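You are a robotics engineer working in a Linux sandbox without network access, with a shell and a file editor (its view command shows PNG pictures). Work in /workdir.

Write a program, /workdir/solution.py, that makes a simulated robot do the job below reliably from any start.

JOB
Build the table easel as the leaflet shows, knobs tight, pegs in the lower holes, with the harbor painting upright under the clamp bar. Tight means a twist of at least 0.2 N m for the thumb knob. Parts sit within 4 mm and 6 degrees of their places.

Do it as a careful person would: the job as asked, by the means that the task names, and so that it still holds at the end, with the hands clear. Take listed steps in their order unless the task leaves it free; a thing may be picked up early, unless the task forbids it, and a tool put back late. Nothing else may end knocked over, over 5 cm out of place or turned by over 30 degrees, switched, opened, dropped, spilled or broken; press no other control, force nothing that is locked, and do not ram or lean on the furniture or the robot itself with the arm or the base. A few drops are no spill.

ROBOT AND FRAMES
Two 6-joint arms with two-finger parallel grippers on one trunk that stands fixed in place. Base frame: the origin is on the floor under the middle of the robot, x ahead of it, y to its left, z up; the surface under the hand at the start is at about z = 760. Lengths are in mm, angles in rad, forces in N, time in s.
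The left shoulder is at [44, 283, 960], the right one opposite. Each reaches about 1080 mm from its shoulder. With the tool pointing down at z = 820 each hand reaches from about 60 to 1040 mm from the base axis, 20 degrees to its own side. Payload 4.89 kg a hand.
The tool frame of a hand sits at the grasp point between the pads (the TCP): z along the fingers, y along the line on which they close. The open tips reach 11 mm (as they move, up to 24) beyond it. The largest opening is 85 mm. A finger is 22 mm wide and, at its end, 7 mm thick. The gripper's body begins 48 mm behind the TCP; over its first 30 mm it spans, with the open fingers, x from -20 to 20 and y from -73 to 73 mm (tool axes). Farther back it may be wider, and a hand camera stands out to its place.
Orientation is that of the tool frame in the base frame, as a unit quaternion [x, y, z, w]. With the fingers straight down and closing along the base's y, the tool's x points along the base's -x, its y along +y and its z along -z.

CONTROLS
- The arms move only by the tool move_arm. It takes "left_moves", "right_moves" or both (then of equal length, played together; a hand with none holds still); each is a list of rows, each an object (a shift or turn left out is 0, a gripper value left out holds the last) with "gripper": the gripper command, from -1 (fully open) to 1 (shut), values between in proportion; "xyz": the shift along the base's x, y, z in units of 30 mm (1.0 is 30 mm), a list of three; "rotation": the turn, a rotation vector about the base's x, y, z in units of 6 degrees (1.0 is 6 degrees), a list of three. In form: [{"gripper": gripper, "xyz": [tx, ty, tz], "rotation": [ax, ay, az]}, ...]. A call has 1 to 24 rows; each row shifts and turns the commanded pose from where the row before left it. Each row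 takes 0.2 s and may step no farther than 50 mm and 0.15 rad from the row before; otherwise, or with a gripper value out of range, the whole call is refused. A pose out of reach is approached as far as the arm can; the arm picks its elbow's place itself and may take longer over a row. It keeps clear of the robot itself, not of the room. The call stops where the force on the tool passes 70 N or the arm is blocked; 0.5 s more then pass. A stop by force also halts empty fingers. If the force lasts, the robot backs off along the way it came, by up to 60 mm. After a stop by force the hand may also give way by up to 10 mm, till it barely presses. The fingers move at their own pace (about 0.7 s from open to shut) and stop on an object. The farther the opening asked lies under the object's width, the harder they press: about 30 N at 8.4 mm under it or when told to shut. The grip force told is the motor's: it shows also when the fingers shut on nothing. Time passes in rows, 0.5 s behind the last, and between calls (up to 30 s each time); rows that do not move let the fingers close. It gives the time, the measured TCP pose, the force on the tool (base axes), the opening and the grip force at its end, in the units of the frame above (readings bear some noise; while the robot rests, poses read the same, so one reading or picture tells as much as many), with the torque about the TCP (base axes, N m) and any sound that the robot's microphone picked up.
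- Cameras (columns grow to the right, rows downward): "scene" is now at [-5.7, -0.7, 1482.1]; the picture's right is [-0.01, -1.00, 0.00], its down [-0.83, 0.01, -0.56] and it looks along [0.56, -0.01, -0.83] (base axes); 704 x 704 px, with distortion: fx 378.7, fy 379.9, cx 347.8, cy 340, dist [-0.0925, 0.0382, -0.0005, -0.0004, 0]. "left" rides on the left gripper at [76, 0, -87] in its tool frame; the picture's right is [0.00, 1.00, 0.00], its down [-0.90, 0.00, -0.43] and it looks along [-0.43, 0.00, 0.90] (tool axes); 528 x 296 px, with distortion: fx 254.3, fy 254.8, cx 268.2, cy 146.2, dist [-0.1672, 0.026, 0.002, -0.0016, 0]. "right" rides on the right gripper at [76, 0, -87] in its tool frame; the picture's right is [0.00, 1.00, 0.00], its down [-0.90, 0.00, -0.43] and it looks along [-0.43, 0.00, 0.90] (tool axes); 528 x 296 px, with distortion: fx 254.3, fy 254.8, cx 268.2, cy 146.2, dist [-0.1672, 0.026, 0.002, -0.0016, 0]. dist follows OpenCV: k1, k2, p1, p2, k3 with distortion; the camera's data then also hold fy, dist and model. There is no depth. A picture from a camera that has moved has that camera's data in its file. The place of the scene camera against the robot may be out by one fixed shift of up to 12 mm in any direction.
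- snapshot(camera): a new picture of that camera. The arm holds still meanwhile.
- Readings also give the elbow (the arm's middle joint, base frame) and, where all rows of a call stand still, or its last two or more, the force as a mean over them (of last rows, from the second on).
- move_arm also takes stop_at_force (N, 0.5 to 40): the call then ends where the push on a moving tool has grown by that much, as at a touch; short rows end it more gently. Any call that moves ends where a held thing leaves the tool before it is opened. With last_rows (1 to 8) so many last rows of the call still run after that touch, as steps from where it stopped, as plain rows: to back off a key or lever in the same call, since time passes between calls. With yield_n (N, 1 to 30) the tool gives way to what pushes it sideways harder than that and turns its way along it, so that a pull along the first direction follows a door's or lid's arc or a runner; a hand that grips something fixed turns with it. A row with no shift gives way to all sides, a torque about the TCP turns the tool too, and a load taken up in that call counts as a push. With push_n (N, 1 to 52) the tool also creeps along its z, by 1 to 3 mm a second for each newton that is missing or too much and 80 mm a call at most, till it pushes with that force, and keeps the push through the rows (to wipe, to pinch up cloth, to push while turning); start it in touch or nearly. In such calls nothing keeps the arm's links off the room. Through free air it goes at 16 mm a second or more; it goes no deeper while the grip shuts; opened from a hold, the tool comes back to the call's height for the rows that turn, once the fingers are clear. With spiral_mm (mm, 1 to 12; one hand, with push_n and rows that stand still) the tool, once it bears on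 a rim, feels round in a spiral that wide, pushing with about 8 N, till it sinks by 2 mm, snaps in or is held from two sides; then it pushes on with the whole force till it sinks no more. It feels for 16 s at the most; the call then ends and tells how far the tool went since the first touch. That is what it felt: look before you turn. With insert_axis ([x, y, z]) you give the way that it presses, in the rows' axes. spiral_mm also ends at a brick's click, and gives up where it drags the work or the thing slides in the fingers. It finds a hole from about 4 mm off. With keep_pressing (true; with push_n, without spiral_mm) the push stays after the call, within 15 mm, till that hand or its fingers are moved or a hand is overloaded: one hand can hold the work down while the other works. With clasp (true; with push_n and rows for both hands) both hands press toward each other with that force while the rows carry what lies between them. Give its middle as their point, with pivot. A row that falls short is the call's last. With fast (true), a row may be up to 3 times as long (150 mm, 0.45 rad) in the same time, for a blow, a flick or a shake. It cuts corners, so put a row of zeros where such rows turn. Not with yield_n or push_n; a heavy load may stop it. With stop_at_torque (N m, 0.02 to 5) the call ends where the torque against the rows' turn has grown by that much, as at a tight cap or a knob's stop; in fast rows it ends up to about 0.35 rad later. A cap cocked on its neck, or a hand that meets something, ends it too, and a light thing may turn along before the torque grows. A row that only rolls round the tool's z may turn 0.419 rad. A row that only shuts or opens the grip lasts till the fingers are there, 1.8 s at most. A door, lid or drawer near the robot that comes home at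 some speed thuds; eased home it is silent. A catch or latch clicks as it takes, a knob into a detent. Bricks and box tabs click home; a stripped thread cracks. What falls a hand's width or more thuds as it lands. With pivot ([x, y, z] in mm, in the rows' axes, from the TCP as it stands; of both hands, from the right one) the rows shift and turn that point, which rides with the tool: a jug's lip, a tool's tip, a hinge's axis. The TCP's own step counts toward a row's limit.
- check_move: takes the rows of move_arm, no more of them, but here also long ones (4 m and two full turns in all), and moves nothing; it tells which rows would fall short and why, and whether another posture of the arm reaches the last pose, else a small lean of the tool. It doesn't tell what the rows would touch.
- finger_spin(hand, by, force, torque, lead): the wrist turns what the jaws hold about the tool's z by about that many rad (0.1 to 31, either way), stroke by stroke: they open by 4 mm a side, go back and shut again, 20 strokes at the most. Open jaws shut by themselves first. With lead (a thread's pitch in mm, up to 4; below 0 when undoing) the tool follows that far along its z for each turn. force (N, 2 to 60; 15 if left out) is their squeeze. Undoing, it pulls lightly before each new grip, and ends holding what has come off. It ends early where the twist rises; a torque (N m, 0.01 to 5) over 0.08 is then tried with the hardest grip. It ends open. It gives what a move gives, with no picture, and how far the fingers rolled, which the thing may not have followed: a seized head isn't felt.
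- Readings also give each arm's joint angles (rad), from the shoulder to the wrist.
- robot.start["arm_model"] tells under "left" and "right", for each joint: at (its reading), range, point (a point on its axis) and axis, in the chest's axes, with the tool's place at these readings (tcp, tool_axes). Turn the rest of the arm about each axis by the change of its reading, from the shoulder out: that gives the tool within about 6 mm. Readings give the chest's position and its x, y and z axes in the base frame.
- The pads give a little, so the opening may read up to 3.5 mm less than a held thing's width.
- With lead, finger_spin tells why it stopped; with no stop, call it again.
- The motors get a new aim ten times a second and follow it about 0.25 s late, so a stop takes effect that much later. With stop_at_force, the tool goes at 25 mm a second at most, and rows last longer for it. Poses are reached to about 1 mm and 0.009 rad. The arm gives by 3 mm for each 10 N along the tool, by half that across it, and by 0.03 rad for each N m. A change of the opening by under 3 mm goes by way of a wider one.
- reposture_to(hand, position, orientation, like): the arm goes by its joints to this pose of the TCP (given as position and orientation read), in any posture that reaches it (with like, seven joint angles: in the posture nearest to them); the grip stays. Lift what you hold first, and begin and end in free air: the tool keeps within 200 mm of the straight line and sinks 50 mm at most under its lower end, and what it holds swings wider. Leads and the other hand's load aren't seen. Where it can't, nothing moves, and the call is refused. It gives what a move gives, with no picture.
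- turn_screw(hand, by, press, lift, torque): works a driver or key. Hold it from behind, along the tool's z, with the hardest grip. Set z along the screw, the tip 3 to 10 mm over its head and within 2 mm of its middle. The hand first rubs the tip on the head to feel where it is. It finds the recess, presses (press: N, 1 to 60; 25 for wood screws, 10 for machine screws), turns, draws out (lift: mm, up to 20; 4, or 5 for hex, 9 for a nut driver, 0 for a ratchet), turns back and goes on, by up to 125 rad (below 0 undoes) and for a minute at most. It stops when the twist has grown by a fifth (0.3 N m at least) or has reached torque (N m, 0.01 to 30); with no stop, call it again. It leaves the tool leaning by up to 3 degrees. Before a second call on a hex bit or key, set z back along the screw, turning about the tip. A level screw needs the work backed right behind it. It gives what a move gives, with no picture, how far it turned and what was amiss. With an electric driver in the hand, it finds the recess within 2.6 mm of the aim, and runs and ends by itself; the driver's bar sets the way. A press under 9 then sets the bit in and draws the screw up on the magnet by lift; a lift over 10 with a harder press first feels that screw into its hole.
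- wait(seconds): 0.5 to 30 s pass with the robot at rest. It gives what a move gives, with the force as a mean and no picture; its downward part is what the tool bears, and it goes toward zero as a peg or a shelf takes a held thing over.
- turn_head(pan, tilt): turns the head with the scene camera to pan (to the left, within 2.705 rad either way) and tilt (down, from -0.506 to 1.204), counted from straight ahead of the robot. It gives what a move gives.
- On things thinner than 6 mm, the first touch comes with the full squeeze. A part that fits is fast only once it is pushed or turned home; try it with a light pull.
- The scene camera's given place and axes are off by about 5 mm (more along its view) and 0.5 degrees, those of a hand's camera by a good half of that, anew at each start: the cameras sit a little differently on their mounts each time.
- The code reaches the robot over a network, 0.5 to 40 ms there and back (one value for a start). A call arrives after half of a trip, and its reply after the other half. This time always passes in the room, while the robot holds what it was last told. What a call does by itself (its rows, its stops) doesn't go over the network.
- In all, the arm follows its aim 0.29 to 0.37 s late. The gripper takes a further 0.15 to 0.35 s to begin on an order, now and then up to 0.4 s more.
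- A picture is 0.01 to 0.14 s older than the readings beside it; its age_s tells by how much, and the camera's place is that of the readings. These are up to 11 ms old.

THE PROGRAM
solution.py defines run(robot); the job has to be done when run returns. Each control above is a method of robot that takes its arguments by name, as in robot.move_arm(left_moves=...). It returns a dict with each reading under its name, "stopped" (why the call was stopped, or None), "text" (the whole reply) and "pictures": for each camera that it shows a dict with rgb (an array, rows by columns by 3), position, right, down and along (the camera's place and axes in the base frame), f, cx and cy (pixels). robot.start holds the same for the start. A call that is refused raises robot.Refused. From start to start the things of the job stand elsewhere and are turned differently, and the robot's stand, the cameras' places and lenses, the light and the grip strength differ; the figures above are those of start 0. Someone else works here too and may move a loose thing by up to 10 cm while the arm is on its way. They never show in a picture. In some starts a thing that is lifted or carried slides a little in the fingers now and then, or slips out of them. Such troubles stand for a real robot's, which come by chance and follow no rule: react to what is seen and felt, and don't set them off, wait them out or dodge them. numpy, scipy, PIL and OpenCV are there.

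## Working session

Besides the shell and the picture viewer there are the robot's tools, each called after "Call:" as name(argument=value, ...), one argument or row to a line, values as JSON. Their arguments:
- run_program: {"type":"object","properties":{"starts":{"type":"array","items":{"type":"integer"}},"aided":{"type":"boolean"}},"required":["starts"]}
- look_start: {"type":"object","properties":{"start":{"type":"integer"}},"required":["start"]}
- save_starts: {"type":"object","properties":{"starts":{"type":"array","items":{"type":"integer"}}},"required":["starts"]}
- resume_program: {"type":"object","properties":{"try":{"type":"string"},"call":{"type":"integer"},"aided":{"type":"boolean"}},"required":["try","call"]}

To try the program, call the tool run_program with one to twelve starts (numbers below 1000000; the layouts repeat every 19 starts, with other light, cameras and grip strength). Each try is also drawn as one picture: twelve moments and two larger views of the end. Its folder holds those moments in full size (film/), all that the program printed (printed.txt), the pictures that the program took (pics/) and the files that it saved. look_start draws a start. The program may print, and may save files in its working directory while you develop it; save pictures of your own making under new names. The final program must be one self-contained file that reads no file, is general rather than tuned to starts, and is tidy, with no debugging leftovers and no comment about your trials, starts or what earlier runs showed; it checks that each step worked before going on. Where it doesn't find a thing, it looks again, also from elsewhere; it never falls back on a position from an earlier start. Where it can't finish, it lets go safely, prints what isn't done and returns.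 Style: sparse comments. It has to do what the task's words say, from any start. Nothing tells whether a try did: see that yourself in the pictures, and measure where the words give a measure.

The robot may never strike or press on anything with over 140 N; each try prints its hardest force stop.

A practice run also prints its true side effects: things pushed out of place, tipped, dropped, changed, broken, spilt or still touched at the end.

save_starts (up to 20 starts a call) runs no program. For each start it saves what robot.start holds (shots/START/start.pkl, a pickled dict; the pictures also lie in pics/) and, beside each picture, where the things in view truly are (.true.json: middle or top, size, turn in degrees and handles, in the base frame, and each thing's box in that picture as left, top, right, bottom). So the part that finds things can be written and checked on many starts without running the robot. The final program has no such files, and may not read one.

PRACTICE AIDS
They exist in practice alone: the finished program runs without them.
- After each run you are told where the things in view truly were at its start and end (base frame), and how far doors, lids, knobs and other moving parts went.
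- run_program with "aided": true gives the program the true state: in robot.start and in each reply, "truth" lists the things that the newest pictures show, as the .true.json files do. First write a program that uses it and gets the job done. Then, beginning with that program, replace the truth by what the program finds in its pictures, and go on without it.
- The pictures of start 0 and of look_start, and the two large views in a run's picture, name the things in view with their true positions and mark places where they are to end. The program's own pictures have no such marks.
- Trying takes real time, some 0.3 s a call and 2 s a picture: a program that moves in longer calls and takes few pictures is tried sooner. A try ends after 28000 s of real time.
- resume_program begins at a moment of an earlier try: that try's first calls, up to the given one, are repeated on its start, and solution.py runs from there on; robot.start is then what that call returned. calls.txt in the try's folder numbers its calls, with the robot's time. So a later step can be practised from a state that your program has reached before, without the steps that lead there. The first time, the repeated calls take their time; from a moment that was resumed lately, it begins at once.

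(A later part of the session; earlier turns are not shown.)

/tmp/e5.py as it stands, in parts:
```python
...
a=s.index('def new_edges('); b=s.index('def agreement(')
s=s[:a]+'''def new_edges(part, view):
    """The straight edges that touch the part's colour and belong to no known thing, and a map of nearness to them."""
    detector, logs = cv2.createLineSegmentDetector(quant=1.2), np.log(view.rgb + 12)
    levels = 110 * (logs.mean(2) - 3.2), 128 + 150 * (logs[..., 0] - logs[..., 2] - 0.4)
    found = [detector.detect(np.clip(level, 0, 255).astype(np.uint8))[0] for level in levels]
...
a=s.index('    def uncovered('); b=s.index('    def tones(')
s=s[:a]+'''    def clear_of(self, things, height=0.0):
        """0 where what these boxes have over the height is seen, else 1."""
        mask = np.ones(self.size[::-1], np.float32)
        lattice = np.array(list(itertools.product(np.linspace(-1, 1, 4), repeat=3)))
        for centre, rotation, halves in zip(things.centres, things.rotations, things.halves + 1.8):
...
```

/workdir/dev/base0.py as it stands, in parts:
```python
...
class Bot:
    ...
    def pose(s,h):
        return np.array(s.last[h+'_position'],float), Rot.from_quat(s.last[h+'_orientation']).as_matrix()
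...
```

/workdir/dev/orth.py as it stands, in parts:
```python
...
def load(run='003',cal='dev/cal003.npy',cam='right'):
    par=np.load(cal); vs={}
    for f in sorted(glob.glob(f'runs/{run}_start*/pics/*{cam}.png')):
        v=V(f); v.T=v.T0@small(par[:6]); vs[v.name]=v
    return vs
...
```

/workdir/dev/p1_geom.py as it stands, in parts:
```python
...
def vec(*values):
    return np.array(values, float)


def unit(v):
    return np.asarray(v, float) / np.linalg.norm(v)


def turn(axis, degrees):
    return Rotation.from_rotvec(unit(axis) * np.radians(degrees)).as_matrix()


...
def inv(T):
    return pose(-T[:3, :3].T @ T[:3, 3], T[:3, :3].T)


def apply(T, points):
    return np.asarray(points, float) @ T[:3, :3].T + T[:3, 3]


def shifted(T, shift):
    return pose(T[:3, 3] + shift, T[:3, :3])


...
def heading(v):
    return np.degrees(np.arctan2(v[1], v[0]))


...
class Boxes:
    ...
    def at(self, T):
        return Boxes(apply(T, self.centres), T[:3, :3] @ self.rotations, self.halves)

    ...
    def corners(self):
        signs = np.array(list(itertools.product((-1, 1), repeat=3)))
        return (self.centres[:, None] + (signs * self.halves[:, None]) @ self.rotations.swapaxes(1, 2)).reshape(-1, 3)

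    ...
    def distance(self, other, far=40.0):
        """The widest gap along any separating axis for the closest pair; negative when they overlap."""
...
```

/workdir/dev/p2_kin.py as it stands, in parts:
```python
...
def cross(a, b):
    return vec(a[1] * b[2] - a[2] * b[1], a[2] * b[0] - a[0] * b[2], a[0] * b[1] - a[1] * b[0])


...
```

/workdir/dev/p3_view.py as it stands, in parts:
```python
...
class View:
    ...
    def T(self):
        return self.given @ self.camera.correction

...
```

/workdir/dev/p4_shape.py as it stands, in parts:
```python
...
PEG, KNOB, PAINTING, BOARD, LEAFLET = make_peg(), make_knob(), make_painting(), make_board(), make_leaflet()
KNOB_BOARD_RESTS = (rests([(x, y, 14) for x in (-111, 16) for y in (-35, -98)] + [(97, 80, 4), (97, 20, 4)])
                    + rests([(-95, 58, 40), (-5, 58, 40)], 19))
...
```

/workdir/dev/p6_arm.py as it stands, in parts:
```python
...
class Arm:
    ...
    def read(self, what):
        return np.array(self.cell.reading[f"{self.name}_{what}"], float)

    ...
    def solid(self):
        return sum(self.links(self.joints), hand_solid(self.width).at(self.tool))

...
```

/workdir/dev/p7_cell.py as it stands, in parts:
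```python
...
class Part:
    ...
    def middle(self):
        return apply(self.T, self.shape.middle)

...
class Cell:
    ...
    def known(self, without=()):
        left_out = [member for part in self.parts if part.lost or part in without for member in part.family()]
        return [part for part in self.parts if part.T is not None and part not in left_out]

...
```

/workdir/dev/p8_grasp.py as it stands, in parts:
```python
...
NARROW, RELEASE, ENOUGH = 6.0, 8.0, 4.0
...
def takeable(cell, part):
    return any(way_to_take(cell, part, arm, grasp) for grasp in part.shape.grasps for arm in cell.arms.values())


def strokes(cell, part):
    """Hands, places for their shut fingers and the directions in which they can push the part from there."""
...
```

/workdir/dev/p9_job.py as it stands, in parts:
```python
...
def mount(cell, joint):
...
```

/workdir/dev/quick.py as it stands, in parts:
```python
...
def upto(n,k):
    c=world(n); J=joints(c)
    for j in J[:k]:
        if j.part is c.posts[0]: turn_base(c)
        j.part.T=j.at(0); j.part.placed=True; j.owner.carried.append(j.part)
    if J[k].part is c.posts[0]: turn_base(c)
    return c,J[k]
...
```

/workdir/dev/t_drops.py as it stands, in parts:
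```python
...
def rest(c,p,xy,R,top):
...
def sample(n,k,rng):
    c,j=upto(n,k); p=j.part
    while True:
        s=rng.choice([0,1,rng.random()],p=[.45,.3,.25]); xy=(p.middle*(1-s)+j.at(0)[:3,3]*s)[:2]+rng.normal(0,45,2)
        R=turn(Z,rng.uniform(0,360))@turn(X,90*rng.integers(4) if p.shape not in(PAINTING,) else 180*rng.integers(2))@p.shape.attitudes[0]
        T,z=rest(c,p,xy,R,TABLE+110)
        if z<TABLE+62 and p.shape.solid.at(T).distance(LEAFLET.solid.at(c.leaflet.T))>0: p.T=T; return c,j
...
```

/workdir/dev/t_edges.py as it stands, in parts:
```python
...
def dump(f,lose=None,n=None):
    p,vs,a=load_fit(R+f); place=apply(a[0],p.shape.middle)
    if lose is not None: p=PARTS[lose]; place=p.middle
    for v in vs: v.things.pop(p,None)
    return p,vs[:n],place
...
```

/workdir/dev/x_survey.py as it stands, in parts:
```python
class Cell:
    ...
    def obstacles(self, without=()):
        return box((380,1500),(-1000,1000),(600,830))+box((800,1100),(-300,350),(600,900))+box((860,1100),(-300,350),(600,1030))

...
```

```bash
cd /workdir; cat dev/p7_cell.py; cat dev/dry.py | head -90
```

```text
# ---------------------------------------------------------------- what is known of the table

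# Survey targets (ahead of the leaflet's foot, to the hand's side) with the camera's heading, lean and distance.
SURVEY = [(-150, 130, 0, 10, 340), (-150, 400, 0, 10, 340), (-190, 440, -90, 25, 290), (-200, 480, 0, 55, 260),
          (-190, 440, 90, 35, 270), (-220, 130, 55, 35, 300), (-270, 300, 0, 25, 310)]
RESTING = (3, 3, 2, 3, 3, 3)


class Part:
    def __init__(self, name, shape, T=None):
        self.name, self.shape, self.T = name, shape, T
        self.carried, self.placed, self.lost = [], False, False
        self.failures, self.barred, self.leeway = [], [], 0.0

    @property
    def middle(self):
        return apply(self.T, self.shape.middle)

    def family(self):
        return [self] + [member for part in self.carried for member in part.family()]

    def solid(self):
        return sum((part.shape.solid.at(part.T) for part in self.family()), Boxes())

    def points_near(self, focus, radius):
        shape = self.shape
        points = apply(self.T, shape.points + 0.8 * (shape.first + shape.second))
        distances = np.linalg.norm(points - focus, axis=1)
        points = points[distances <= max(radius, np.sort(distances)[30])]
        return points[np.linspace(0, len(points) - 1, 45).astype(int)]

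    def move(self, T):
        """Sets the pose, and takes along what is mounted on the part."""
        change = T @ inv(self.T)
        for part in self.family():
            part.T = rigid(change @ part.T)


def level(T, shape, height):
    """The pose of a shape that lies flat at this height, with its front toward the robot."""
    yaw = (heading(T[:3, 0]) + 180) % 180 - 180
    return pose(vec(*apply(T, shape.middle)[:2], height), turn(Z, yaw))


class Cell:
    def __init__(self, robot):
        self.robot, self.reading = robot, robot.start
        self.arms = {name: Arm(self, name) for name in ("left", "right")}
        self.leaflet, self.boards, self.fixtures = Part("leaflet", LEAFLET), [], Boxes()
        self.unknown = box((380, 1500), (-1000, 1000), (TABLE, TABLE + 70))
        self.base, self.rail, self.ledge = Part("base", BASE), Part("socket rail", RAIL), Part("ledge", LEDGE)
        self.clamp, self.top = Part("clamp bar", CLAMP), Part("top rail", TOP)
        self.painting = Part("painting", PAINTING)
        self.posts, self.pegs, self.knobs = ([Part(name, shape) for _ in range(2)] for name, shape in (
            ("post", POST), ("peg", PEG), ("knob", KNOB)))
        self.parts = [self.base, self.rail, self.ledge, *self.posts, self.top, self.clamp, self.painting,
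                      *self.pegs, *self.knobs]

    def call(self, name, **arguments):
        try:
            reply = getattr(self.robot, name)(**arguments)
        except self.robot.Refused as refusal:
            for arm in self.arms.values():
                arm.aim = arm.tool
            raise Trouble(f"{name} was refused ({refusal})") from refusal
        if "left_position" in reply:
            self.reading = reply
        for arm in self.arms.values():
            if arm.held:
                arm.held.move(arm.tool @ arm.grip)
        return reply

    def obstacles(self, without=(), table=True):
        things = self.unknown + self.fixtures
        if table:
            things += box((380, 1500), (-1000, 1000), (TABLE - 100, TABLE))
        if self.leaflet.T is not None:
            surroundings = (box((-900, 900), (55, 700), (0, 28)) + box((-900, 900), (190, 700), (0, 400))
                            + box((830, 1000), (-900, 700), (-300, 900)))
            things += (LEAFLET.solid.grown(4) + surroundings).at(self.leaflet.T)
        return sum((part.shape.solid.at(part.T) for part in self.known(without)), things)

    def known(self, without=()):
        left_out = [member for part in self.parts if part.lost or part in without for member in part.family()]
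        return [part for part in self.parts if part.T is not None and part not in left_out]

    def things(self):
        return {part: part.shape.opaque.at(part.T) for part in self.known() + [self.leaflet]}

    def snap(self, *arms):
        self.call("wait", seconds=0.5)
        views = []
        for arm in self.arms.values():
            arm.confirm_hold()
        for arm in arms:
            picture = self.call("snapshot", camera=arm.name)["pictures"][arm.name]
            blockers = (pads(arm.width) + linkage(arm.width)).at(arm.tool).grown(1.2) + arm.other.solid().grown(2)
            views.append(View(picture, arm.camera, blockers, self.things()))
        return views

    def find_leaflet(self):
        for pan, tilt in ((0.0, 0.8), (0.3, 0.7), (-0.3, 0.7)):
            self.call("turn_head", pan=pan, tilt=tilt)
            view = View(self.call("snapshot", camera="scene")["pictures"]["scene"], Camera(), Boxes(), {})
            learn_cloth([view])
            self.leaflet.T = find_leaflet(view)
            if self.leaflet.T is not None:
                return view
        raise Trouble("the leaflet that marks the workplace was not found")

    def sweep(self, arm, swing=0):
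        """Pictures of this arm's half of the table."""
        views = []
        for ahead, aside, yaw, tilt, distance in SURVEY:
            target = apply(self.leaflet.T, (-aside * arm.side, ahead + swing, 0))
            if arm.travel_to_any([looking_at(target, swing - yaw * arm.side, tilt, distance)]):
                views += self.snap(arm)
        arm.park()
        return views

    def table(self):
        x, y = self.leaflet.T[:2, 3]
        return (x - 400, x + 130), (y - 700, y + 700)

    def survey(self):
        for arm in self.arms.values():
            arm.open_to(85)
            arm.park()
        scene, views = self.find_leaflet(), []
        for arm in self.arms.values():
            own = []
            for swing in (0, 25, -25):
                own += self.sweep(arm, swing)
                learn_cloth(own)
                if calibrate(own):
                    break
            views += own
        self.leaflet.T = Fit(self.leaflet, self.leaflet.T, views + [scene], (15, 15, 1, 1, 0.5, 2), (14, 8, 4)).T
        found, swings = {}, [30, -30]
        for part in self.parts + [Part("board", BOARD) for _ in range(2)]:
            while True:
                for view in views:
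                    view.things.update(found)
                fit = search(part, views, *self.table())
                log("search", part.name, fit and vec(fit.support, fit.weakest, *apply(fit.T, part.shape.middle)))
                if not swings or fit and fit.support > 1.3 * fit.proof:
                    break
                swing = swings.pop()
                views += [view for arm in self.arms.values() for view in self.sweep(arm, swing)]
            if fit:
                part.T = level(fit.T, BOARD, TABLE) if part.shape is BOARD else fit.T
                found[part] = part.shape.opaque.at(part.T)
            elif part.shape is not BOARD:
                raise Trouble(f"the {part.name} was not found")
        for board in (part for part in found if part.shape is BOARD):
            with_rack = np.linalg.norm(board.middle - self.painting.middle) < 200
            self.fixtures += (BOARD.solid + (KNOB_BOARD_RESTS if with_rack else POST_BOARD_RESTS)).at(board.T)
            self.boards.append(board.T)
        self.unknown = Boxes()

    def viewpoints(self, arm, parts, focus, distance, radius, unlike=(), avoid=Boxes(), hidden=Boxes(), normal=Z):
        """Tool poses for pictures of the parts near the focus, best first, from other sides than the eyes given."""
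        groups = [part.points_near(focus, radius) for part in parts]
        points, firsts = np.vstack(groups), np.cumsum([0] + [len(group) for group in groups[:-1]])
        things, hiding = arm.surroundings() + avoid.grown(14), sum(self.things().values(), arm.other.solid() + hidden)
        goals, counts, angles, efforts = [], [], [], []
        for yaw, tilt, farther in itertools.product(range(-180, 180, 20), (15, 35, 52, 68), (1.0, 1.3, 1.7)):
            goal = looking_at(focus, yaw, tilt, distance * farther)
            q = arm.chain.solve(goal)
            if arm.chain.margin(q) < 0.15 or arm.clearance(goal, things, 85, q) < 18:
                continue
            camera = goal @ MOUNT
            local = apply(inv(camera), points)
            seen = (np.abs(local[:, :2]) < local[:, 2:] * (1.1, 0.56)).all(1)
            seen &= ~(hiding + (pads(85) + linkage(85)).at(goal)).hides(camera[:3, 3], points)
            goals.append(goal)
            counts.append(np.add.reduceat(seen.astype(float), firsts))
            angles.append(min([angle_between(focus - eye, camera[:3, 2]) for eye in unlike] + [55]) / 55)
            efforts.append(np.abs(q - arm.joints).sum() / 25 + 0.6 * (farther - 1) + 0.1 * (tilt > 60)
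                           + 0.15 * (abs(yaw) > 110 and tilt > 20)
                           + ramp(angle_between(-camera[:3, 2], normal), 58, 100))
        if not goals:
            return []
        shares = (np.array(counts) / np.maximum(np.max(counts, 0), 1)).mean(1)
        return [goals[i] for i in np.argsort(efforts - shares * (0.6 + np.array(angles)))]

    def look(self, arm, parts, focus, distance, radius, count=2, normal=Z):
        views = []
        if arm.width < 80:
            arm.open_to(85)
        for _ in range(count):
            eyes = [view.eye for view in views]
            if arm.travel_to_any(self.viewpoints(arm, parts, focus, distance, radius, eyes, normal=normal)):
                views += self.snap(arm)
        return views

    def track(self, part, views, spread=RESTING, about=None):
        """Follows a small shift of the part; tells whether it is still about where it was."""
        fit = Fit(part, part.T, views, spread, (10, 5, 2.5), about)
        log("track", part.name, fit, part.T)
        if fit.good:
            part.move(fit.T)
        return fit.good

    def holder(self, part):
        return next((arm for arm in self.arms.values() if arm.held is part), None)

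    def free_arm(self, point):
        return max((arm for arm in self.arms.values() if not arm.held), key=lambda arm: arm.side * point[1])

    def examine(self, part):
        """Takes a close look at a loose part; tells whether it is about where it was thought to be."""
        size, arm = part.shape.size, self.free_arm(part.middle)
        part.lost = False
        arm.other.park()
        views = self.look(arm, [part], part.middle, 165 + size / 5, size, 3 if part.shape is KNOB else 2)
        fit = Fit(part, part.T, views, RESTING, (10, 5, 2.5))
        log("track", part.name, fit, part.T)
        if views and not part.carried:
            rival = identify(part, [part.T], views)
            log("rival", part.name, rival, part.T, fit.merit, rival.merit)
            if rival.good and (not fit.good or rival.merit > 1.08 * fit.merit + 10):
                fit = rival
        part.lost = not fit.good
        if fit.good:
            part.move(fit.T @ HALF_TURN if part is self.painting and upside_down(fit.T, views) else fit.T)
        return fit.good

    def candidates(self, part, views, x, y):
        """The best fit of the part over this stretch of the table, then the next best."""
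        for _ in range(2):
            fits = [search(part, views, x, y, lifts) for lifts in ((2, 14), (BASE_HEIGHT, BASE_HEIGHT + FLANGE))]
            if part.shape.size > 60 and views:
                fits.append(search_by_edges(part, views[-14:], box(x, y, (TABLE - 3, TABLE + 320))))
            log([log("refind", part.name, fit, part.T, fit and fit.merit) for fit in fits] and "")
            fit = max((fit for fit in fits if fit and fit.length > 90), key=lambda fit: fit.merit, default=None)
            if fit is None:
                return
            yield fit
            decoy = Part("decoy", part.shape, fit.T)
            for view in views:
                view.things[decoy] = part.shape.solid.at(fit.T).grown(3)

    def refind(self, part):
        """Looks for a part that has been moved or has fallen: first nearby, then all over the table."""
        for arm in self.arms.values():
            arm.park()
        part.lost, views, corners = True, [], part.solid().corners()
        place, low, high = vec(*part.middle[:2], TABLE + 15), corners.min(0) - 100, corners.max(0) + 100
        if high[2] > TABLE + 250 and part.carried:
            self.unknown = box((low[0], high[0]), (low[1], high[1]), (TABLE, high[2] - 100))
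        for stage in range(3):
            part.move(lying(part.shape, place, part.shape.attitudes[0]))
            for arm in (arm for arm in self.arms.values() if not arm.held):
                arm.other.park()
                count = 4 if arm is self.free_arm(place) else 2
                views += self.sweep(arm, 30 * (stage - 1)) if stage else self.look(arm, [part], place, 320, 200, count)
            for fit in self.candidates(part, views, *(self.table() if stage else place[:2, None] + (-260, 260))):
                part.move(fit.T)
                self.unknown = Boxes()
                if self.examine(part):
                    return
        part.move(lying(part.shape, place, part.shape.attitudes[0]))
        raise Trouble(f"the {part.name} is not to be found")

    def inspect(self, part):
        if part.lost or not self.examine(part):
            self.refind(part)
exec(open('/workdir/dev/off.py').read())
W=pickle.load(open('/workdir/dev/worlds.pkl','rb'))
class Fit:
    good,refuted,merit,length,support,proof=True,False,1,100,1,.4
    def __init__(s,part,start,*a,**k): s.T=start
def identify(part,*a): return Fit(part,part.T)
_log=log
def log(*a):
    if a[0] in VERBOSE: _log(*a)
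VERBOSE=('plan',) if 'v' in sys.argv else ()
def checkpoint(*a): pass
def snap(c,*arms):
    c.robot.rows+=3+3*len(arms)
    return [types.SimpleNamespace(eye=(a.tool@MOUNT)[:3,3]) for a in arms]
Cell.snap=snap
_pinch=pinch
def pinch(arm,part,grasp): arm.want=grasp.width; return _pinch(arm,part,grasp)
def scoop(arm,part,grasp):
    arm.glide(part.T@grasp.scoop); arm.open_to(4); arm.slide(75*Z); arm.held,arm.held_width,arm.grip=part,4,inv(grasp.T); return True
def shut(a): a.open_to(a.want); return a.want
Arm.shut=shut
def drive(j,a): a.slide(-j.mouth()[:3,2]*j.height(),3.); return True
def upside_down(T,v): return False
def catch_thread(j,a): return True
def screw(c,j,a):
    a.other.park(); drive(j,a); a.held=None; a.open_to(40); a.slide(40*Z); return True
_slide=Arm.slide
def slide(a,shift,*x,**k):
    if np.allclose(shift,-54*Z): shift=-45*Z; print('   set down',a.held.name,a.held.middle.round())
    return _slide(a,shift,*x,**k)
Arm.slide=slide
_tta=Arm.travel_to_any
def tta(a,goals):
    t=time.time(); r=_tta(a,goals)
    if not r or time.time()-t>8: print('   travel',a.name,r,len(goals),round(time.time()-t),traceback.extract_stack()[-2].name,traceback.extract_stack()[-3].name)
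    return r
Arm.travel_to_any=tta
_ho=hand_over
def hand_over(c,g,*a):
    r=_ho(c,g,*a); print('   handover',r.held.name,r.held.middle.round()); return r
STATE=None; GO_ON=False
def world(n):
    f=Fake(n,globals()); c=Cell(f); w=W[n]
    for p,T in zip(c.parts,w): p.T=T
    c.leaflet.T=w[-1]; c.unknown=Boxes(); c.rack=c.painting.T
    B=sorted([level(T,BOARD,TABLE) for T in w[12:14]],key=lambda T:np.linalg.norm(T[:3,3]-c.painting.middle))
    for T,r in zip(B,(KNOB_BOARD_RESTS,POST_BOARD_RESTS)): c.fixtures+=(BOARD.solid+r).at(T); c.boards.append(T)
    for a in c.arms.values(): a.park()
    return c
if __name__=='__main__':
  for n in [int(x) for x in sys.argv[1:] if x.isdigit()] or W:
    c=world(n); t=time.time(); COUNT[0]=0
    try:
        for j in joints(c):
            if j.part is c.posts[0]: face_front(c)
            mount(c,j)
        review(c)
        for a in c.arms.values(): a.park()
        print(n,'ok rows',c.robot.rows,'calls',COUNT[0],'cpu',round(time.time()-t),flush=True)
    except Exception:
        print(n,'FAILED at',j.part.name,traceback.format_exc()[-500:],flush=True)
```

```bash
cd /workdir; cat runs/019_start58/printed.txt; echo ----; cat runs/019_start61/printed.txt; echo; wc -l runs/019_start58/calls.txt; head -5 runs/019_start58/calls.txt | cut -c1-300
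```

```text
Trying again: the peg slipped out of the fingers.
Trying again: the peg is not to be found.
Trying again: the peg is not to be found.
Trying again: the peg is not to be found.
Trying again: the peg is not to be found.
Giving up: the peg is not in its place.
Not in place: ledge, top rail, clamp bar, painting, peg.
----
Trying again: the peg slipped out of the fingers.
Trying again: the peg could not be taken.
Trying again: the peg cannot be grasped where it lies.
Trying again: the peg cannot be grasped where it lies.
Trying again: the peg cannot be grasped where it lies.
Giving up: the peg is not in its place.
Not in place: ledge, top rail, clamp bar, painting, peg, peg.

1147 runs/019_start58/calls.txt
1 1.5 s move_arm
2 4.6 s move_arm
3 5.5 s move_arm
4 9.0 s move_arm
5 10.0 s turn_head
```

View /workdir/runs/019_start58/film.png

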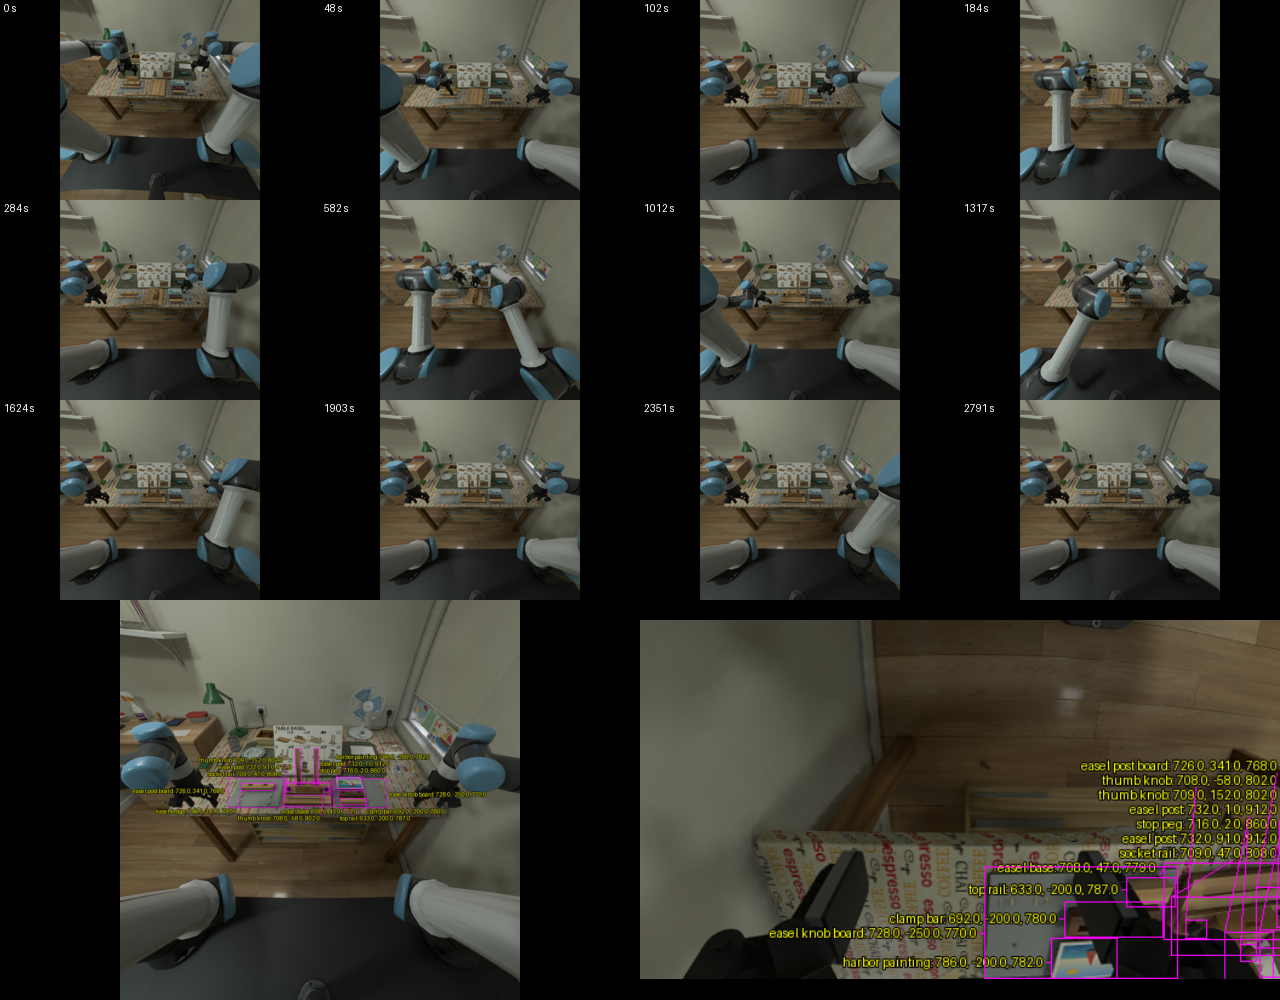

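```bash
cd /workdir; for s in 58 61 63 68; do echo == $s; grep -n -i -E "slip|left the|leaves|held|thud" runs/019_start$s/calls.txt | head; done; awk '{print $4}' runs/019_start58/calls.txt | sort | uniq -c; cut -d' ' -f5- runs/019_start58/calls.txt | sort | uniq -c | sort -rn | head
```

```text
== 58
== 61
== 63
== 68
      6 finger_spin
    595 move_arm
    283 snapshot
      1 turn_head
    262 wait
   1147 
```

```bash
cd /workdir; cat > dev/t_carry2.py <<'E'
exec(open('/workdir/dev/quick.py').read())
_play=Arm.play
def play(a,poses,**k):
    if a.held and len(poses)>1:
        m=np.array([apply(T@a.grip,a.held.shape.middle) for T in [a.aim]+list(poses)])
        d=np.linalg.norm(np.diff(m,axis=0),axis=1)
        if d.sum()>35: print('  ',a.name,a.held.name,len(poses),'rows vmax %.0f'%(d.max()*5),' '.join('%.0f,%.0f,%.0f'%tuple(p) for p in m[np.linspace(0,len(m)-1,min(len(m),8)).astype(int)]))
    return _play(a,poses,**k)
Arm.play=play
for n in [int(x) for x in sys.argv[2:] if x.isdigit()]:
  for k in eval(sys.argv[1]):
    c,j=upto(n,k); print(n,k,j.part.name,'leaf',c.leaflet.T[:3,3].round())
    mount(c,j)
E
OMP_NUM_THREADS=1 python dev/t_carry2.py '[5,6]' 1 4 7 12
```

```text
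1 5 peg leaf [874.  57. 762.]
   right peg 4 rows vmax 52 671,-315,783 671,-315,793 671,-315,804 671,-315,814 671,-315,825
   right peg 15 rows vmax 139 671,-315,825 669,-287,830 667,-233,839 664,-178,848 661,-123,857 658,-69,866 654,-14,875 652,13,879
1 6 peg leaf [874.  57. 762.]
   right peg 4 rows vmax 52 671,-365,783 671,-365,793 671,-365,804 671,-365,814 671,-365,825
   right peg 25 rows vmax 108 671,-365,825 668,-322,829 664,-236,838 661,-172,844 657,-87,854 655,-24,862 653,61,873 652,103,879
4 5 peg leaf [875.  43. 760.]
   right peg 4 rows vmax 52 670,-313,783 670,-313,793 670,-313,804 670,-313,814 670,-313,825
   right peg 15 rows vmax 137 670,-313,825 671,-286,829 672,-233,838 674,-179,846 675,-125,855 675,-71,863 676,-17,871 676,10,875
4 6 peg leaf [875.  43. 760.]
   right peg 4 rows vmax 52 670,-364,783 670,-364,793 670,-364,804 670,-364,814 670,-364,825
   right peg 24 rows vmax 112 670,-364,825 670,-319,829 671,-252,835 672,-164,844 673,-98,852 675,-10,862 677,56,870 679,100,875
7 5 peg leaf [875.  51. 761.]
   right peg 4 rows vmax 52 671,-313,783 671,-313,793 671,-313,804 671,-313,814 671,-313,825
   right peg 15 rows vmax 135 671,-313,825 670,-287,829 668,-233,838 665,-180,847 662,-127,856 658,-74,865 655,-20,874 653,6,878
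7 6 peg leaf [875.  51. 761.]
   right peg 4 rows vmax 52 671,-363,783 671,-363,793 671,-363,804 671,-363,814 671,-363,825
   right peg 24 rows vmax 111 671,-363,825 669,-319,829 666,-253,836 662,-165,845 659,-100,853 656,-13,864 654,53,872 653,96,878
12 5 peg leaf [878.   6. 759.]
   right peg 4 rows vmax 52 671,-365,783 671,-365,794 671,-365,804 671,-365,815 671,-365,825
   right peg 15 rows vmax 134 671,-365,825 673,-338,830 676,-285,838 680,-233,847 683,-180,855 686,-127,864 688,-75,872 690,-49,876
12 6 peg leaf [878.   6. 759.]
   right peg 4 rows vmax 52 671,-415,783 671,-415,794 671,-415,804 671,-415,815 671,-415,825
   right peg 24 rows vmax 110 671,-415,825 672,-371,829 674,-305,836 677,-218,845 679,-153,852 683,-67,862 686,-2,870 689,41,876
```

```bash
cd /workdir; cat > /tmp/r61.py <<'E'
exec(open('/workdir/dev/quick.py').read())
c,j=upto(4,5); p=j.part
print('painting',c.painting.middle, heading(c.painting.T[:3,0]), c.painting.solid().corners().min(0), c.painting.solid().corners().max(0))
print('boards',[b[:3,3] for b in c.boards]); print('base',c.base.solid().corners().min(0),c.base.solid().corners().max(0))
print('clamp',c.clamp.solid().corners().min(0),c.clamp.solid().corners().max(0))
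print('top',c.top.solid().corners().min(0),c.top.solid().corners().max(0))
print('peg home',p.T, p.middle)
B=BOARD.solid.at(c.boards[0]).corners(); print('board',B.min(0),B.max(0))
print(KNOB_BOARD_RESTS.at(c.boards[0]).corners().reshape(-1,8,3).min(1), KNOB_BOARD_RESTS.at(c.boards[0]).corners().reshape(-1,8,3).max(1))
c.clamp.T=shifted(c.clamp.T,vec(711,-436,0)-vec(*c.clamp.middle[:2],0))
for yaw in (8,188,98,278):
    R=turn(Z,yaw); p.T=pose(vec(726,-133,775)-R@p.shape.middle,R)
    for lee in (0,4):
        p.leeway=lee
        print(yaw,lee,'dist',p.solid().distance(c.obstacles(without=[p])),takeable(c,p))
    p.leeway=0
    print(' strokes',len(list(strokes(c,p))))
E
OMP_NUM_THREADS=1 python /tmp/r61.py
```

```text
painting [ 785.42 -199.42  781.8 ] -89.99568185141399 [ 734.37 -275.45  777.29] [ 836.46 -123.39  786.32]
boards [array([ 727.24, -248.27,  760.  ]), array([728.54, 350.57, 760.  ])]
base [643.19 -79.58 758.51] [ 822.21  186.25 1031.78]
clamp [ 671.05 -271.38  767.03] [ 713.17 -127.1   789.98]
top [ 619.09 -246.43  767.6 ] [ 663.54 -108.2   797.97]
peg home [[   0.02    1.      0.02  666.99]
 [  -1.      0.02   -0.   -313.43]
 [  -0.     -0.02    1.    774.78]
 [   0.      0.      0.      1.  ]] [ 669.99 -313.38  774.73]
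board [ 609.09 -388.82  760.  ] [ 845.4  -107.72  768.  ]
[[ 677.7  -142.5   768.  ]
 [ 614.7  -142.8   768.  ]
 [ 678.3  -269.5   768.  ]
 [ 615.3  -269.8   768.  ]
 [ 803.67 -349.91  768.  ]
 [ 743.68 -350.2   768.  ]
 [ 744.77 -158.19  768.  ]
 [ 745.2  -248.19  768.  ]] [[ 705.75 -132.37  776.  ]
 [ 642.75 -132.67  776.  ]
 [ 706.34 -259.37  776.  ]
 [ 643.34 -259.67  776.  ]
 [ 811.72 -339.88  776.  ]
 [ 751.72 -340.16  776.  ]
 [ 824.82 -147.81  779.  ]
 [ 825.24 -237.81  779.  ]]
8 0 dist -1.3691691632218885 False
8 4 dist -1.3691691632218885 False
 strokes 0
188 0 dist -0.49999999999999795 False
188 4 dist -0.49999999999999795 False
 strokes 3
98 0 dist -1.9211527892328757 False
98 4 dist -1.9211527892328757 False
 strokes 0
278 0 dist -0.9853553085228572 True
278 4 dist -0.9853553085228572 True
 strokes 3
```

```bash
cd /workdir; cat dev/p1_geom.py | sed -n 1,170p; sed -n 1,60p dev/p2_kin.py
```

```text
"""Builds the table easel: finds the parts with the hand cameras and joins them in the leaflet's order."""
import collections
import functools
import itertools

import cv2
import numpy as np
from scipy.optimize import least_squares
from scipy.spatial.transform import Rotation

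X, Y, Z = np.eye(3)
DOWN = np.diag([-1.0, 1.0, -1.0])
CAMERA_AT = np.array([76.0, 0.0, -87.0])
CAMERA_PITCH = 25.53
TABLE = 760.0


class Trouble(Exception):
    """A step could not be finished."""


# ---------------------------------------------------------------- geometry

def vec(*values):
    return np.array(values, float)


def unit(v):
    return np.asarray(v, float) / np.linalg.norm(v)


def turn(axis, degrees):
    return Rotation.from_rotvec(unit(axis) * np.radians(degrees)).as_matrix()


def rotvec(rotation):
    return Rotation.from_matrix(rotation).as_rotvec()


def angle_of(rotation):
    return np.degrees(np.linalg.norm(rotvec(rotation)))


def angle_between(a, b):
    return np.degrees(np.arccos(np.clip(unit(a) @ unit(b), -1, 1)))


def pose(position=(0, 0, 0), rotation=None):
    T = np.eye(4)
    T[:3, 3] = position
    if rotation is not None:
        T[:3, :3] = rotation
    return T


def rigid(T):
    return pose(T[:3, 3], Rotation.from_matrix(T[:3, :3]).as_matrix())


def inv(T):
    return pose(-T[:3, :3].T @ T[:3, 3], T[:3, :3].T)


def apply(T, points):
    return np.asarray(points, float) @ T[:3, :3].T + T[:3, 3]


def shifted(T, shift):
    return pose(T[:3, 3] + shift, T[:3, :3])


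def small(step):
    return pose(step[:3], Rotation.from_rotvec(step[3:6]).as_matrix())


def axes(y, z):
    z = unit(z)
    y = unit(y - z * (y @ z))
    return np.column_stack([np.cross(y, z), y, z])


def heading(v):
    return np.degrees(np.arctan2(v[1], v[0]))


def gap(A, B):
    return np.linalg.norm(A[:3, 3] - B[:3, 3]), angle_of(A[:3, :3].T @ B[:3, :3])


_c, _s = np.cos(np.radians(CAMERA_PITCH)), np.sin(np.radians(CAMERA_PITCH))
MOUNT = pose(CAMERA_AT, np.column_stack([Y, [-_c, 0, -_s], [-_s, 0, _c]]))


class Boxes:
    """A set of oriented boxes, used both as solids and as things that block the view."""

    def __init__(self, centres=(), rotations=(), halves=()):
        self.centres = np.reshape(centres, (-1, 3)).astype(float)
        self.rotations = np.reshape(rotations, (-1, 3, 3)).astype(float)
        self.halves = np.reshape(halves, (-1, 3)).astype(float)

    def __len__(self):
        return len(self.centres)

    def __add__(self, other):
        return Boxes(np.vstack([self.centres, other.centres]), np.vstack([self.rotations, other.rotations]),
                     np.vstack([self.halves, other.halves]))

    def at(self, T):
        return Boxes(apply(T, self.centres), T[:3, :3] @ self.rotations, self.halves)

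    def grown(self, by):
        return Boxes(self.centres, self.rotations, self.halves + by)

    def corners(self):
        signs = np.array(list(itertools.product((-1, 1), repeat=3)))
        return (self.centres[:, None] + (signs * self.halves[:, None]) @ self.rotations.swapaxes(1, 2)).reshape(-1, 3)

    def local(self, points):
        return (points[None] - self.centres[:, None]) @ self.rotations

    def contains(self, points):
        return (np.abs(self.local(points)) < self.halves[:, None]).all(2).any(0)

    def hides(self, eye, points):
        if not len(self) or not len(points):
            return np.zeros(len(points), bool)
        start = self.local(eye[None])
        ray = self.local(points) - start
        ray[np.abs(ray) < 1e-9] = 1e-9
        a, b = (-self.halves[:, None] - start) / ray, (self.halves[:, None] - start) / ray
        enter, leave = np.minimum(a, b).max(2), np.maximum(a, b).min(2)
        return ((enter < leave) & (enter < 1) & (leave > 0)).any(0)

    def distance(self, other, far=40.0):
        """The widest gap along any separating axis for the closest pair; negative when they overlap."""
        if not len(self) or not len(other):
            return far
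        outside = np.maximum(np.abs(other.local(self.centres)) - other.halves[:, None], 0)
        j, i = np.nonzero(np.linalg.norm(outside, axis=2) - np.linalg.norm(self.halves, axis=1) < far)
        if not len(i):
            return far
        A, B = self.rotations[i].swapaxes(1, 2), other.rotations[j].swapaxes(1, 2)
        lines = np.concatenate([A, B, np.cross(A[:, :, None], B[:, None]).reshape(-1, 9, 3)], 1)
        lengths = np.linalg.norm(lines, axis=2)
        spans = np.abs(lines @ (other.centres[j] - self.centres[i])[:, :, None])
        spans -= np.abs(lines @ self.rotations[i]) @ self.halves[i][:, :, None]
        spans -= np.abs(lines @ other.rotations[j]) @ other.halves[j][:, :, None]
        gaps = np.where(lengths > 0.01, spans[:, :, 0] / np.maximum(lengths, 0.01), -np.inf)
        return min(far, gaps.max(1).min())


def box(x, y, z, frame=None):
    spans = np.array([x, y, z], float)
    result = Boxes(spans.mean(1), np.eye(3), np.abs(spans[:, 1] - spans[:, 0]) / 2)
    return result if frame is None else result.at(frame)


def beam(start, end, across, half_across, half_other):
    start, end = np.asarray(start, float), np.asarray(end, float)
    return Boxes((start + end) / 2, axes(across, end - start),
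                 [half_other, half_across, np.linalg.norm(end - start) / 2])


def tube(start, end, radius):
    across = np.eye(3)[np.abs(np.subtract(end, start)).argmin()]
    return beam(start, end, across, radius, 0.66 * radius) + beam(start, end, across, 0.66 * radius, radius)


# ---------------------------------------------------------------- kinematics

def spin(axis, angle):
    K = np.array([[0, -axis[2], axis[1]], [axis[2], 0, -axis[0]], [-axis[1], axis[0], 0]])
    return np.eye(3) + np.sin(angle) * K + (1 - np.cos(angle)) * K @ K


def cross(a, b):
    return vec(a[1] * b[2] - a[2] * b[1], a[2] * b[0] - a[0] * b[2], a[0] * b[1] - a[1] * b[0])


def signed_angle(a, b, axis):
    return np.arctan2(cross(a, b) @ axis, a @ b - (a @ axis) * (b @ axis))


class Chain:
    """One arm: a vertical joint, three parallel joints and two more in the wrist."""

    MOVING = [0, 1, 3, 4, 5, 6]

    def __init__(self, model, chest):
        self.at = np.array(model["at"])[self.MOVING]
        self.limits = np.array(model["range"])[self.MOVING]
        self.points = np.array(model["point"])[self.MOVING] + chest
        self.axes = np.array([unit(a) for a in np.array(model["axis"])[self.MOVING]])
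        tool_axes = Rotation.from_matrix(np.array(model["tool_axes"]).T).as_matrix()
        self.tool = pose(np.array(model["tcp"]) + chest, tool_axes)
        p, w = self.points, self.axes
        self.wrist = p[5] + w[5] * ((p[4] - p[5]) @ w[5])

    def links(self, q):
        frames, T = [], np.eye(4)
        for w, p, angle in zip(self.axes, self.points, q - self.at):
            R = spin(w, angle)
            T = T @ pose(p - R @ p, R)
            frames.append(T)
        return frames

    def forward(self, q):
        return self.links(q)[-1] @ self.tool

    def solve(self, tool):
        """Joint angles in the arm's starting posture, or None."""
        p, w = self.points, self.axes
        n = w[1]
        G = tool @ inv(self.tool)
        wrist = apply(G, self.wrist) - p[0]
        offset, radius = n @ (self.wrist - p[0]), np.hypot(wrist[0], wrist[1])
        if radius < abs(offset) + 60:
            return None
        side = np.sign(cross(self.wrist - p[0], n)[2])
        facing = np.arctan2(wrist[1], wrist[0]) + side * np.arccos(offset / radius)
        d1 = (facing - np.arctan2(n[1], n[0])) * np.sign(w[0, 2])
        R1 = spin(w[0], d1)
        wrist, R = R1.T @ wrist + p[0], R1.T @ G[:3, :3]
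        roll_axis = R @ w[5]
        bend_axis = cross(n, roll_axis) * np.sign(cross(n, w[5]) @ w[4])
        if np.linalg.norm(bend_axis) < 1e-3:
```

```bash
cd /workdir; python -c "import mujoco" 2>&1 | tail -1; python -c "import pybullet" 2>&1 | tail -1; sed -n 60,130p dev/p2_kin.py
cat > dev/t_take.py <<'E'
exec(open('/workdir/dev/t_drops.py').read())
def roll(c,p,rng):
    things=sum((q.shape.solid.at(q.T) for q in c.known([p])),c.fixtures+LEAFLET.solid.at(c.leaflet.T))
    axis=p.T[:3,1] if p.shape is PEG else p.T[:3,2]
    if abs(axis[2])>0.5: return
    way=unit(np.cross(Z,axis))*rng.choice([-1,1])
    for s in range(int(rng.exponential(120))):
        T=shifted(p.T,way)
        if p.shape.solid.at(shifted(T,0.8*Z)).distance(things)<0.1 or apply(inv(c.leaflet.T),T[:3,3])[1]<-300: break
        p.T=T
    p.T,z=rest(c,p,p.middle[:2],p.T[:3,:3],p.solid().corners()[:,2].min()+3)
    return z
def samples(seeds,ks):
    out=[]
    for seed in seeds:
        rng=np.random.default_rng(seed); k=ks[seed%len(ks)]; n=int(rng.choice(list(W)))
        while True:
            c,j=sample(n,k,rng); p=j.part
            if p.shape in (PEG,KNOB) and (roll(c,p,rng) or 0)>1000: continue
            if p.shape is PEG and abs(p.T[2,1])>0.6: continue
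            break
        out.append((seed,n,k,p.T))
    return out
if sys.argv[0].endswith('t_take.py'):
    pickle.dump(samples(eval(sys.argv[1]),eval(sys.argv[2])),open(sys.argv[3],'wb'))
E
(time OMP_NUM_THREADS=1 python dev/t_take.py 'range(120)' '[5,6]' /tmp/s_peg.pkl) 2>&1 | tail -4 &
(time OMP_NUM_THREADS=1 python dev/t_take.py 'range(200,280)' '[1,2]' /tmp/s_knob.pkl) 2>&1 | tail -4; wait
```

```text
ModuleNotFoundError: No module named 'pybullet'
        if np.linalg.norm(bend_axis) < 1e-3:
            return None
        pitch = signed_angle(w[4], bend_axis, n)
        R234 = spin(n, pitch)
        upper, fore, span = (v - n * (v @ n) for v in (
            p[2] - p[1], p[4] - p[2], wrist - R234 @ (self.wrist - p[4]) - p[1]))
        cosine = (span @ span - upper @ upper - fore @ fore) / (2 * np.linalg.norm(upper) * np.linalg.norm(fore))
        if abs(cosine) > 1:
            return None
        bent = signed_angle(upper, fore, n)
        d3 = np.sign(bent) * np.arccos(cosine) - bent
        d2 = signed_angle(upper + spin(n, d3) @ fore, span, n)
        d5 = signed_angle(w[5], R234.T @ roll_axis, w[4])
        d6 = signed_angle(w[4], spin(w[4], d5).T @ R234.T @ R @ w[4], w[5])
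        q = self.at + vec(d1, d2, d3 * np.sign(w[2] @ n), (pitch - d2 - d3) * np.sign(w[3] @ n), d5, d6)
        middle = self.limits.mean(1)
        return middle + (q - middle + np.pi) % (2 * np.pi) - np.pi

    def margin(self, q):
        """How far, in rad, the posture is from a joint's end, a straight elbow or a straight wrist."""
        if q is None:
            return -1.0
        ends = np.minimum(q - self.limits[:, 0], self.limits[:, 1] - q)
        return min(ends.min(), q[2] - 0.15, abs(np.sin(q[4])) - 0.15)

    def solids(self):
        """The links' boxes at the starting posture, each with the index of the joint that carries it."""
        p = self.points
        inward = unit(p[4] - p[3])
        elbow = p[2] + inward * ((p[1] - p[2]) @ inward)
        onward, down = unit(self.wrist - p[4]), self.tool[:3, 2]
        return [(1, tube(p[1], elbow, 60) + tube(elbow + 65 * inward, p[2] - 50 * inward, 62)),
                (2, tube(p[2], p[3], 46) + tube(p[3] - 62 * inward, p[3] + 75 * inward, 44)),
                (3, tube(p[4] - 62 * onward, p[4] + 55 * onward, 44) + tube(p[4] - 60 * inward, p[4], 42)),
                (4, tube(self.wrist - 62 * down, self.wrist + 60 * down, 43) + tube(p[4], self.wrist, 42))]


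def tip_reach(width):
    return np.sqrt(57.15 ** 2 - (width / 2 - 5) ** 2) - 32.6


@functools.lru_cache(maxsize=None)
def pads(width):
    half, tip = width / 2, tip_reach(width)
    pad = box((-11, 11), (half, half + 7.5), (tip - 37, tip))
    pad += box((-11, 11), (half + 7, half + 12.5), (tip - 40, tip - 6))
    return pad + pad.at(pose(rotation=turn(Z, 180)))


@functools.lru_cache(maxsize=None)
def linkage(width):
    half, tip = width / 2, tip_reach(width)
    knee = vec(0, np.interp(width, [0, 42, 85], [58, 62, 62]), np.interp(width, [0, 42, 85], [-63, -76, -88]))
    side = box((-19, 19), (half, half + 15), (tip - 52, tip - 37))
    side += box((-14, 14), (half + 10, half + 30), (tip - 57, tip - 43))
    side += beam((0, half + 24, tip - 50), knee, X, 14, 7) + beam((0, half + 7.5, tip - 44), (0, 13, -76), X, 20, 6)
    side += beam(knee, (0, 30, -80), X, 8, 8)
    return side + side.at(pose(rotation=turn(Z, 180))) + box((-20, 20), (-40, 40), (-100, -48))


HOUSING = (tube((0, 0, -100), (0, 0, -185), 38) + box((-56, -28), (-16, 16), (-120, -80))
           + box((-15, 15), (-13, 13), (-26, 0), MOUNT) + beam((38, 0, -122), (76, 0, -104), Y, 8, 6))


@functools.lru_cache(maxsize=None)
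def hand_solid(width):
    return pads(width) + linkage(width) + HOUSING

real	0m18.879s
user	0m16.291s
sys	0m0.312s

real	1m26.718s
user	1m21.155s
sys	0m0.643s
```

```bash
cd /workdir; python -c "import mujoco; print(mujoco.__version__)"
cat > dev/t_take2.py <<'E'
exec(open('/workdir/dev/quick.py').read())
import collections
N=collections.Counter(); bad=[]
for seed,n,k,T in pickle.load(open(sys.argv[1],'rb')):
    c,j=upto(n,k); p=j.part; p.T=T; t=time.time()
    r='free'
    if not takeable(c,p):
        p.leeway=ENOUGH; r='leeway' if takeable(c,p) else 'NO'
    N[r]+=1
    if r=='NO':
        bad.append((seed,n,k,T))
        print(seed,n,k,'xyz',p.middle.round(),'base',apply(inv(c.base.T),p.middle).round(),'board',apply(inv(c.boards[0]),p.middle).round(),'axis',(p.T[:3,1] if p.shape is PEG else p.T[:3,2]).round(1),'%.1fs'%(time.time()-t),flush=True)
print(N); pickle.dump(bad,open(sys.argv[1]+'.bad','wb'))
E
OMP_NUM_THREADS=1 python dev/t_take2.py /tmp/s_peg.pkl > /tmp/o1 & OMP_NUM_THREADS=1 python dev/t_take2.py /tmp/s_knob.pkl > /tmp/o2; wait; cat /tmp/o1 /tmp/o2
```

```text
3.10.0
5 2 6 xyz [780. 146. 795.] base [-96.  25.  16.] board [-396.   52.   35.] axis [ 0.1 -0.8 -0.6] 3.9s
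9 16 6 xyz [ 779. -452.  770.] base [462.  21. -10.] board [152.  49.  10.] axis [0.8 0.6 0.1] 3.3s
11 6 6 xyz [ 649. -234.  775.] base [334. -56.  -5.] board [ 35. -31.  15.] axis [ 1.  -0.  -0.1] 8.1s
24 14 5 xyz [632. -31. 767.] base [137. -92. -13.] board [-167.  -96.    7.] axis [-0.6  0.7 -0.1] 4.3s
26 9 5 xyz [ 676. -280.  775.] base [346. -27.  -5.] board [ 30. -52.  15.] axis [-1.  -0.  -0.1] 3.5s
27 1 6 xyz [1076. -782.  767.] base [837. 374. -12.] board [534. 345.   7.] axis [-0.8 -0.6 -0.1] 1.1s
37 7 6 xyz [652. -95. 767.] base [146. -55. -16.] board [-153.  -76.    7.] axis [-0.9 -0.3 -0.1] 4.0s
43 17 6 xyz [876. 119. 767.] base [-53. 126. -12.] board [-368.  150.    7.] axis [ 0.2 -1.  -0.1] 2.8s
51 14 6 xyz [815. 109. 775.] base [-1. 93. -5.] board [-306.   88.   15.] axis [ 0.  -0.8 -0.5] 3.5s
54 12 5 xyz [ 962. -424.  767.] base [423. 214. -14.] board [124. 233.   7.] axis [ 0.5  0.8 -0.1] 2.4s
55 15 6 xyz [876. -20. 767.] base [ 70. 168. -12.] board [-230.  148.    7.] axis [ 0.2  1.  -0.1] 4.7s
56 13 5 xyz [738.  13. 798.] base [79.  1. 19.] board [-211.   11.   38.] axis [-1.  -0.2 -0.2] 3.5s
58 17 5 xyz [868.   3. 767.] base [ 64. 116. -12.] board [-251.  141.    7.] axis [-0.7 -0.7 -0.1] 2.6s
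59 5 6 xyz [ 706. -287.  775.] base [329.  -2.  -5.] board [ 34. -15.  15.] axis [-0.7 -0.7 -0.1] 3.4s
60 7 5 xyz [ 733. -735.  767.] base [786.  28. -16.] board [487.   3.   7.] axis [ 0.9  0.3 -0.1] 2.7s
69 4 6 xyz [829.  67. 767.] base [-17.  95. -12.] board [-315.  103.    7.] axis [-0.3  1.  -0.1] 3.6s
70 2 5 xyz [ 658. -232.  775.] base [282. -97.  -4.] board [-18. -70.  15.] axis [-0.2 -1.  -0.1] 4.1s
72 15 5 xyz [ 703. -119.  775.] base [169.  -4.  -6.] board [-131.  -25.   15.] axis [-1.  -0.  -0.1] 4.5s
75 2 6 xyz [868. 150. 767.] base [-100.  113.  -13.] board [-400.  140.    7.] axis [ 0.6 -0.8 -0.2] 4.2s
76 18 5 xyz [685. -49. 789.] base [-3. 28.  7.] board [-302.    8.   29.] axis [-0.1 -1.  -0.2] 3.8s
78 3 5 xyz [796. -33. 767.] base [ 46. 129. -13.] board [-267.  118.    7.] axis [-0.  -1.  -0.1] 3.2s
82 3 5 xyz [ 722. -129.  768.] base [142.  55. -12.] board [-171.   44.    8.] axis [ 1.  -0.2 -0.2] 4.5s
86 15 5 xyz [ 628. -113.  775.] base [164. -79.  -8.] board [-137. -100.   15.] axis [-0.8  0.5 -0.2] 5.1s
88 17 5 xyz [875.  22. 767.] base [ 44. 124. -12.] board [-271.  148.    7.] axis [-0.1  1.  -0.1] 5.2s
90 2 5 xyz [ 715. -116.  775.] base [166. -40.  -5.] board [-134.  -13.   15.] axis [-1.  -0.2 -0.1] 4.3s
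91 3 6 xyz [ 608. -306.  780.] base [319. -59.   0.] board [  6. -70.  20.] axis [-0.3 -0.9 -0.4] 4.7s
106 18 5 xyz [ 625. -381.  775.] base [329. -32.  -6.] board [ 30. -53.  15.] axis [-1.   0.2 -0.2] 4.1s
107 6 6 xyz [814. 156. 767.] base [-55. 109. -13.] board [-353.  137.    7.] axis [-0.4 -0.9 -0.1] 3.2s
108 1 5 xyz [1144. -293.  767.] base [348. 440.  -8.] board [ 45. 416.   7.] axis [-0.2 -1.  -0.2] 1.3s
111 17 6 xyz [844.  20. 779.] base [47. 92. -0.] board [-268.  117.   19.] axis [-0.8  0.2  0.6] 2.4s
112 7 5 xyz [717. -86. 777.] base [137.  10.  -5.] board [-162.  -11.   17.] axis [ 1.   0.1 -0.2] 3.9s
117 6 6 xyz [806. 143. 767.] base [-43. 100. -13.] board [-340.  128.    7.] axis [ 0.3 -0.9 -0.1] 4.5s
119 16 6 xyz [ 744. -463.  767.] base [473. -14. -13.] board [164.  15.   7.] axis [-0.7 -0.7 -0.2] 2.5s
Counter({'free': 84, 'NO': 33, 'leeway': 3})
238 2 1 xyz [ 854. -280.  775.] base [330.  99.  -4.] board [ 30. 126.  15.] axis [-0.5  0.  -0.9] 2.3s
268 2 1 xyz [ 741. -105.  778.] base [155. -14.  -1.] board [-145.   13.   18.] axis [0.8 0.1 0.5] 2.6s
Counter({'free': 78, 'NO': 2})
```

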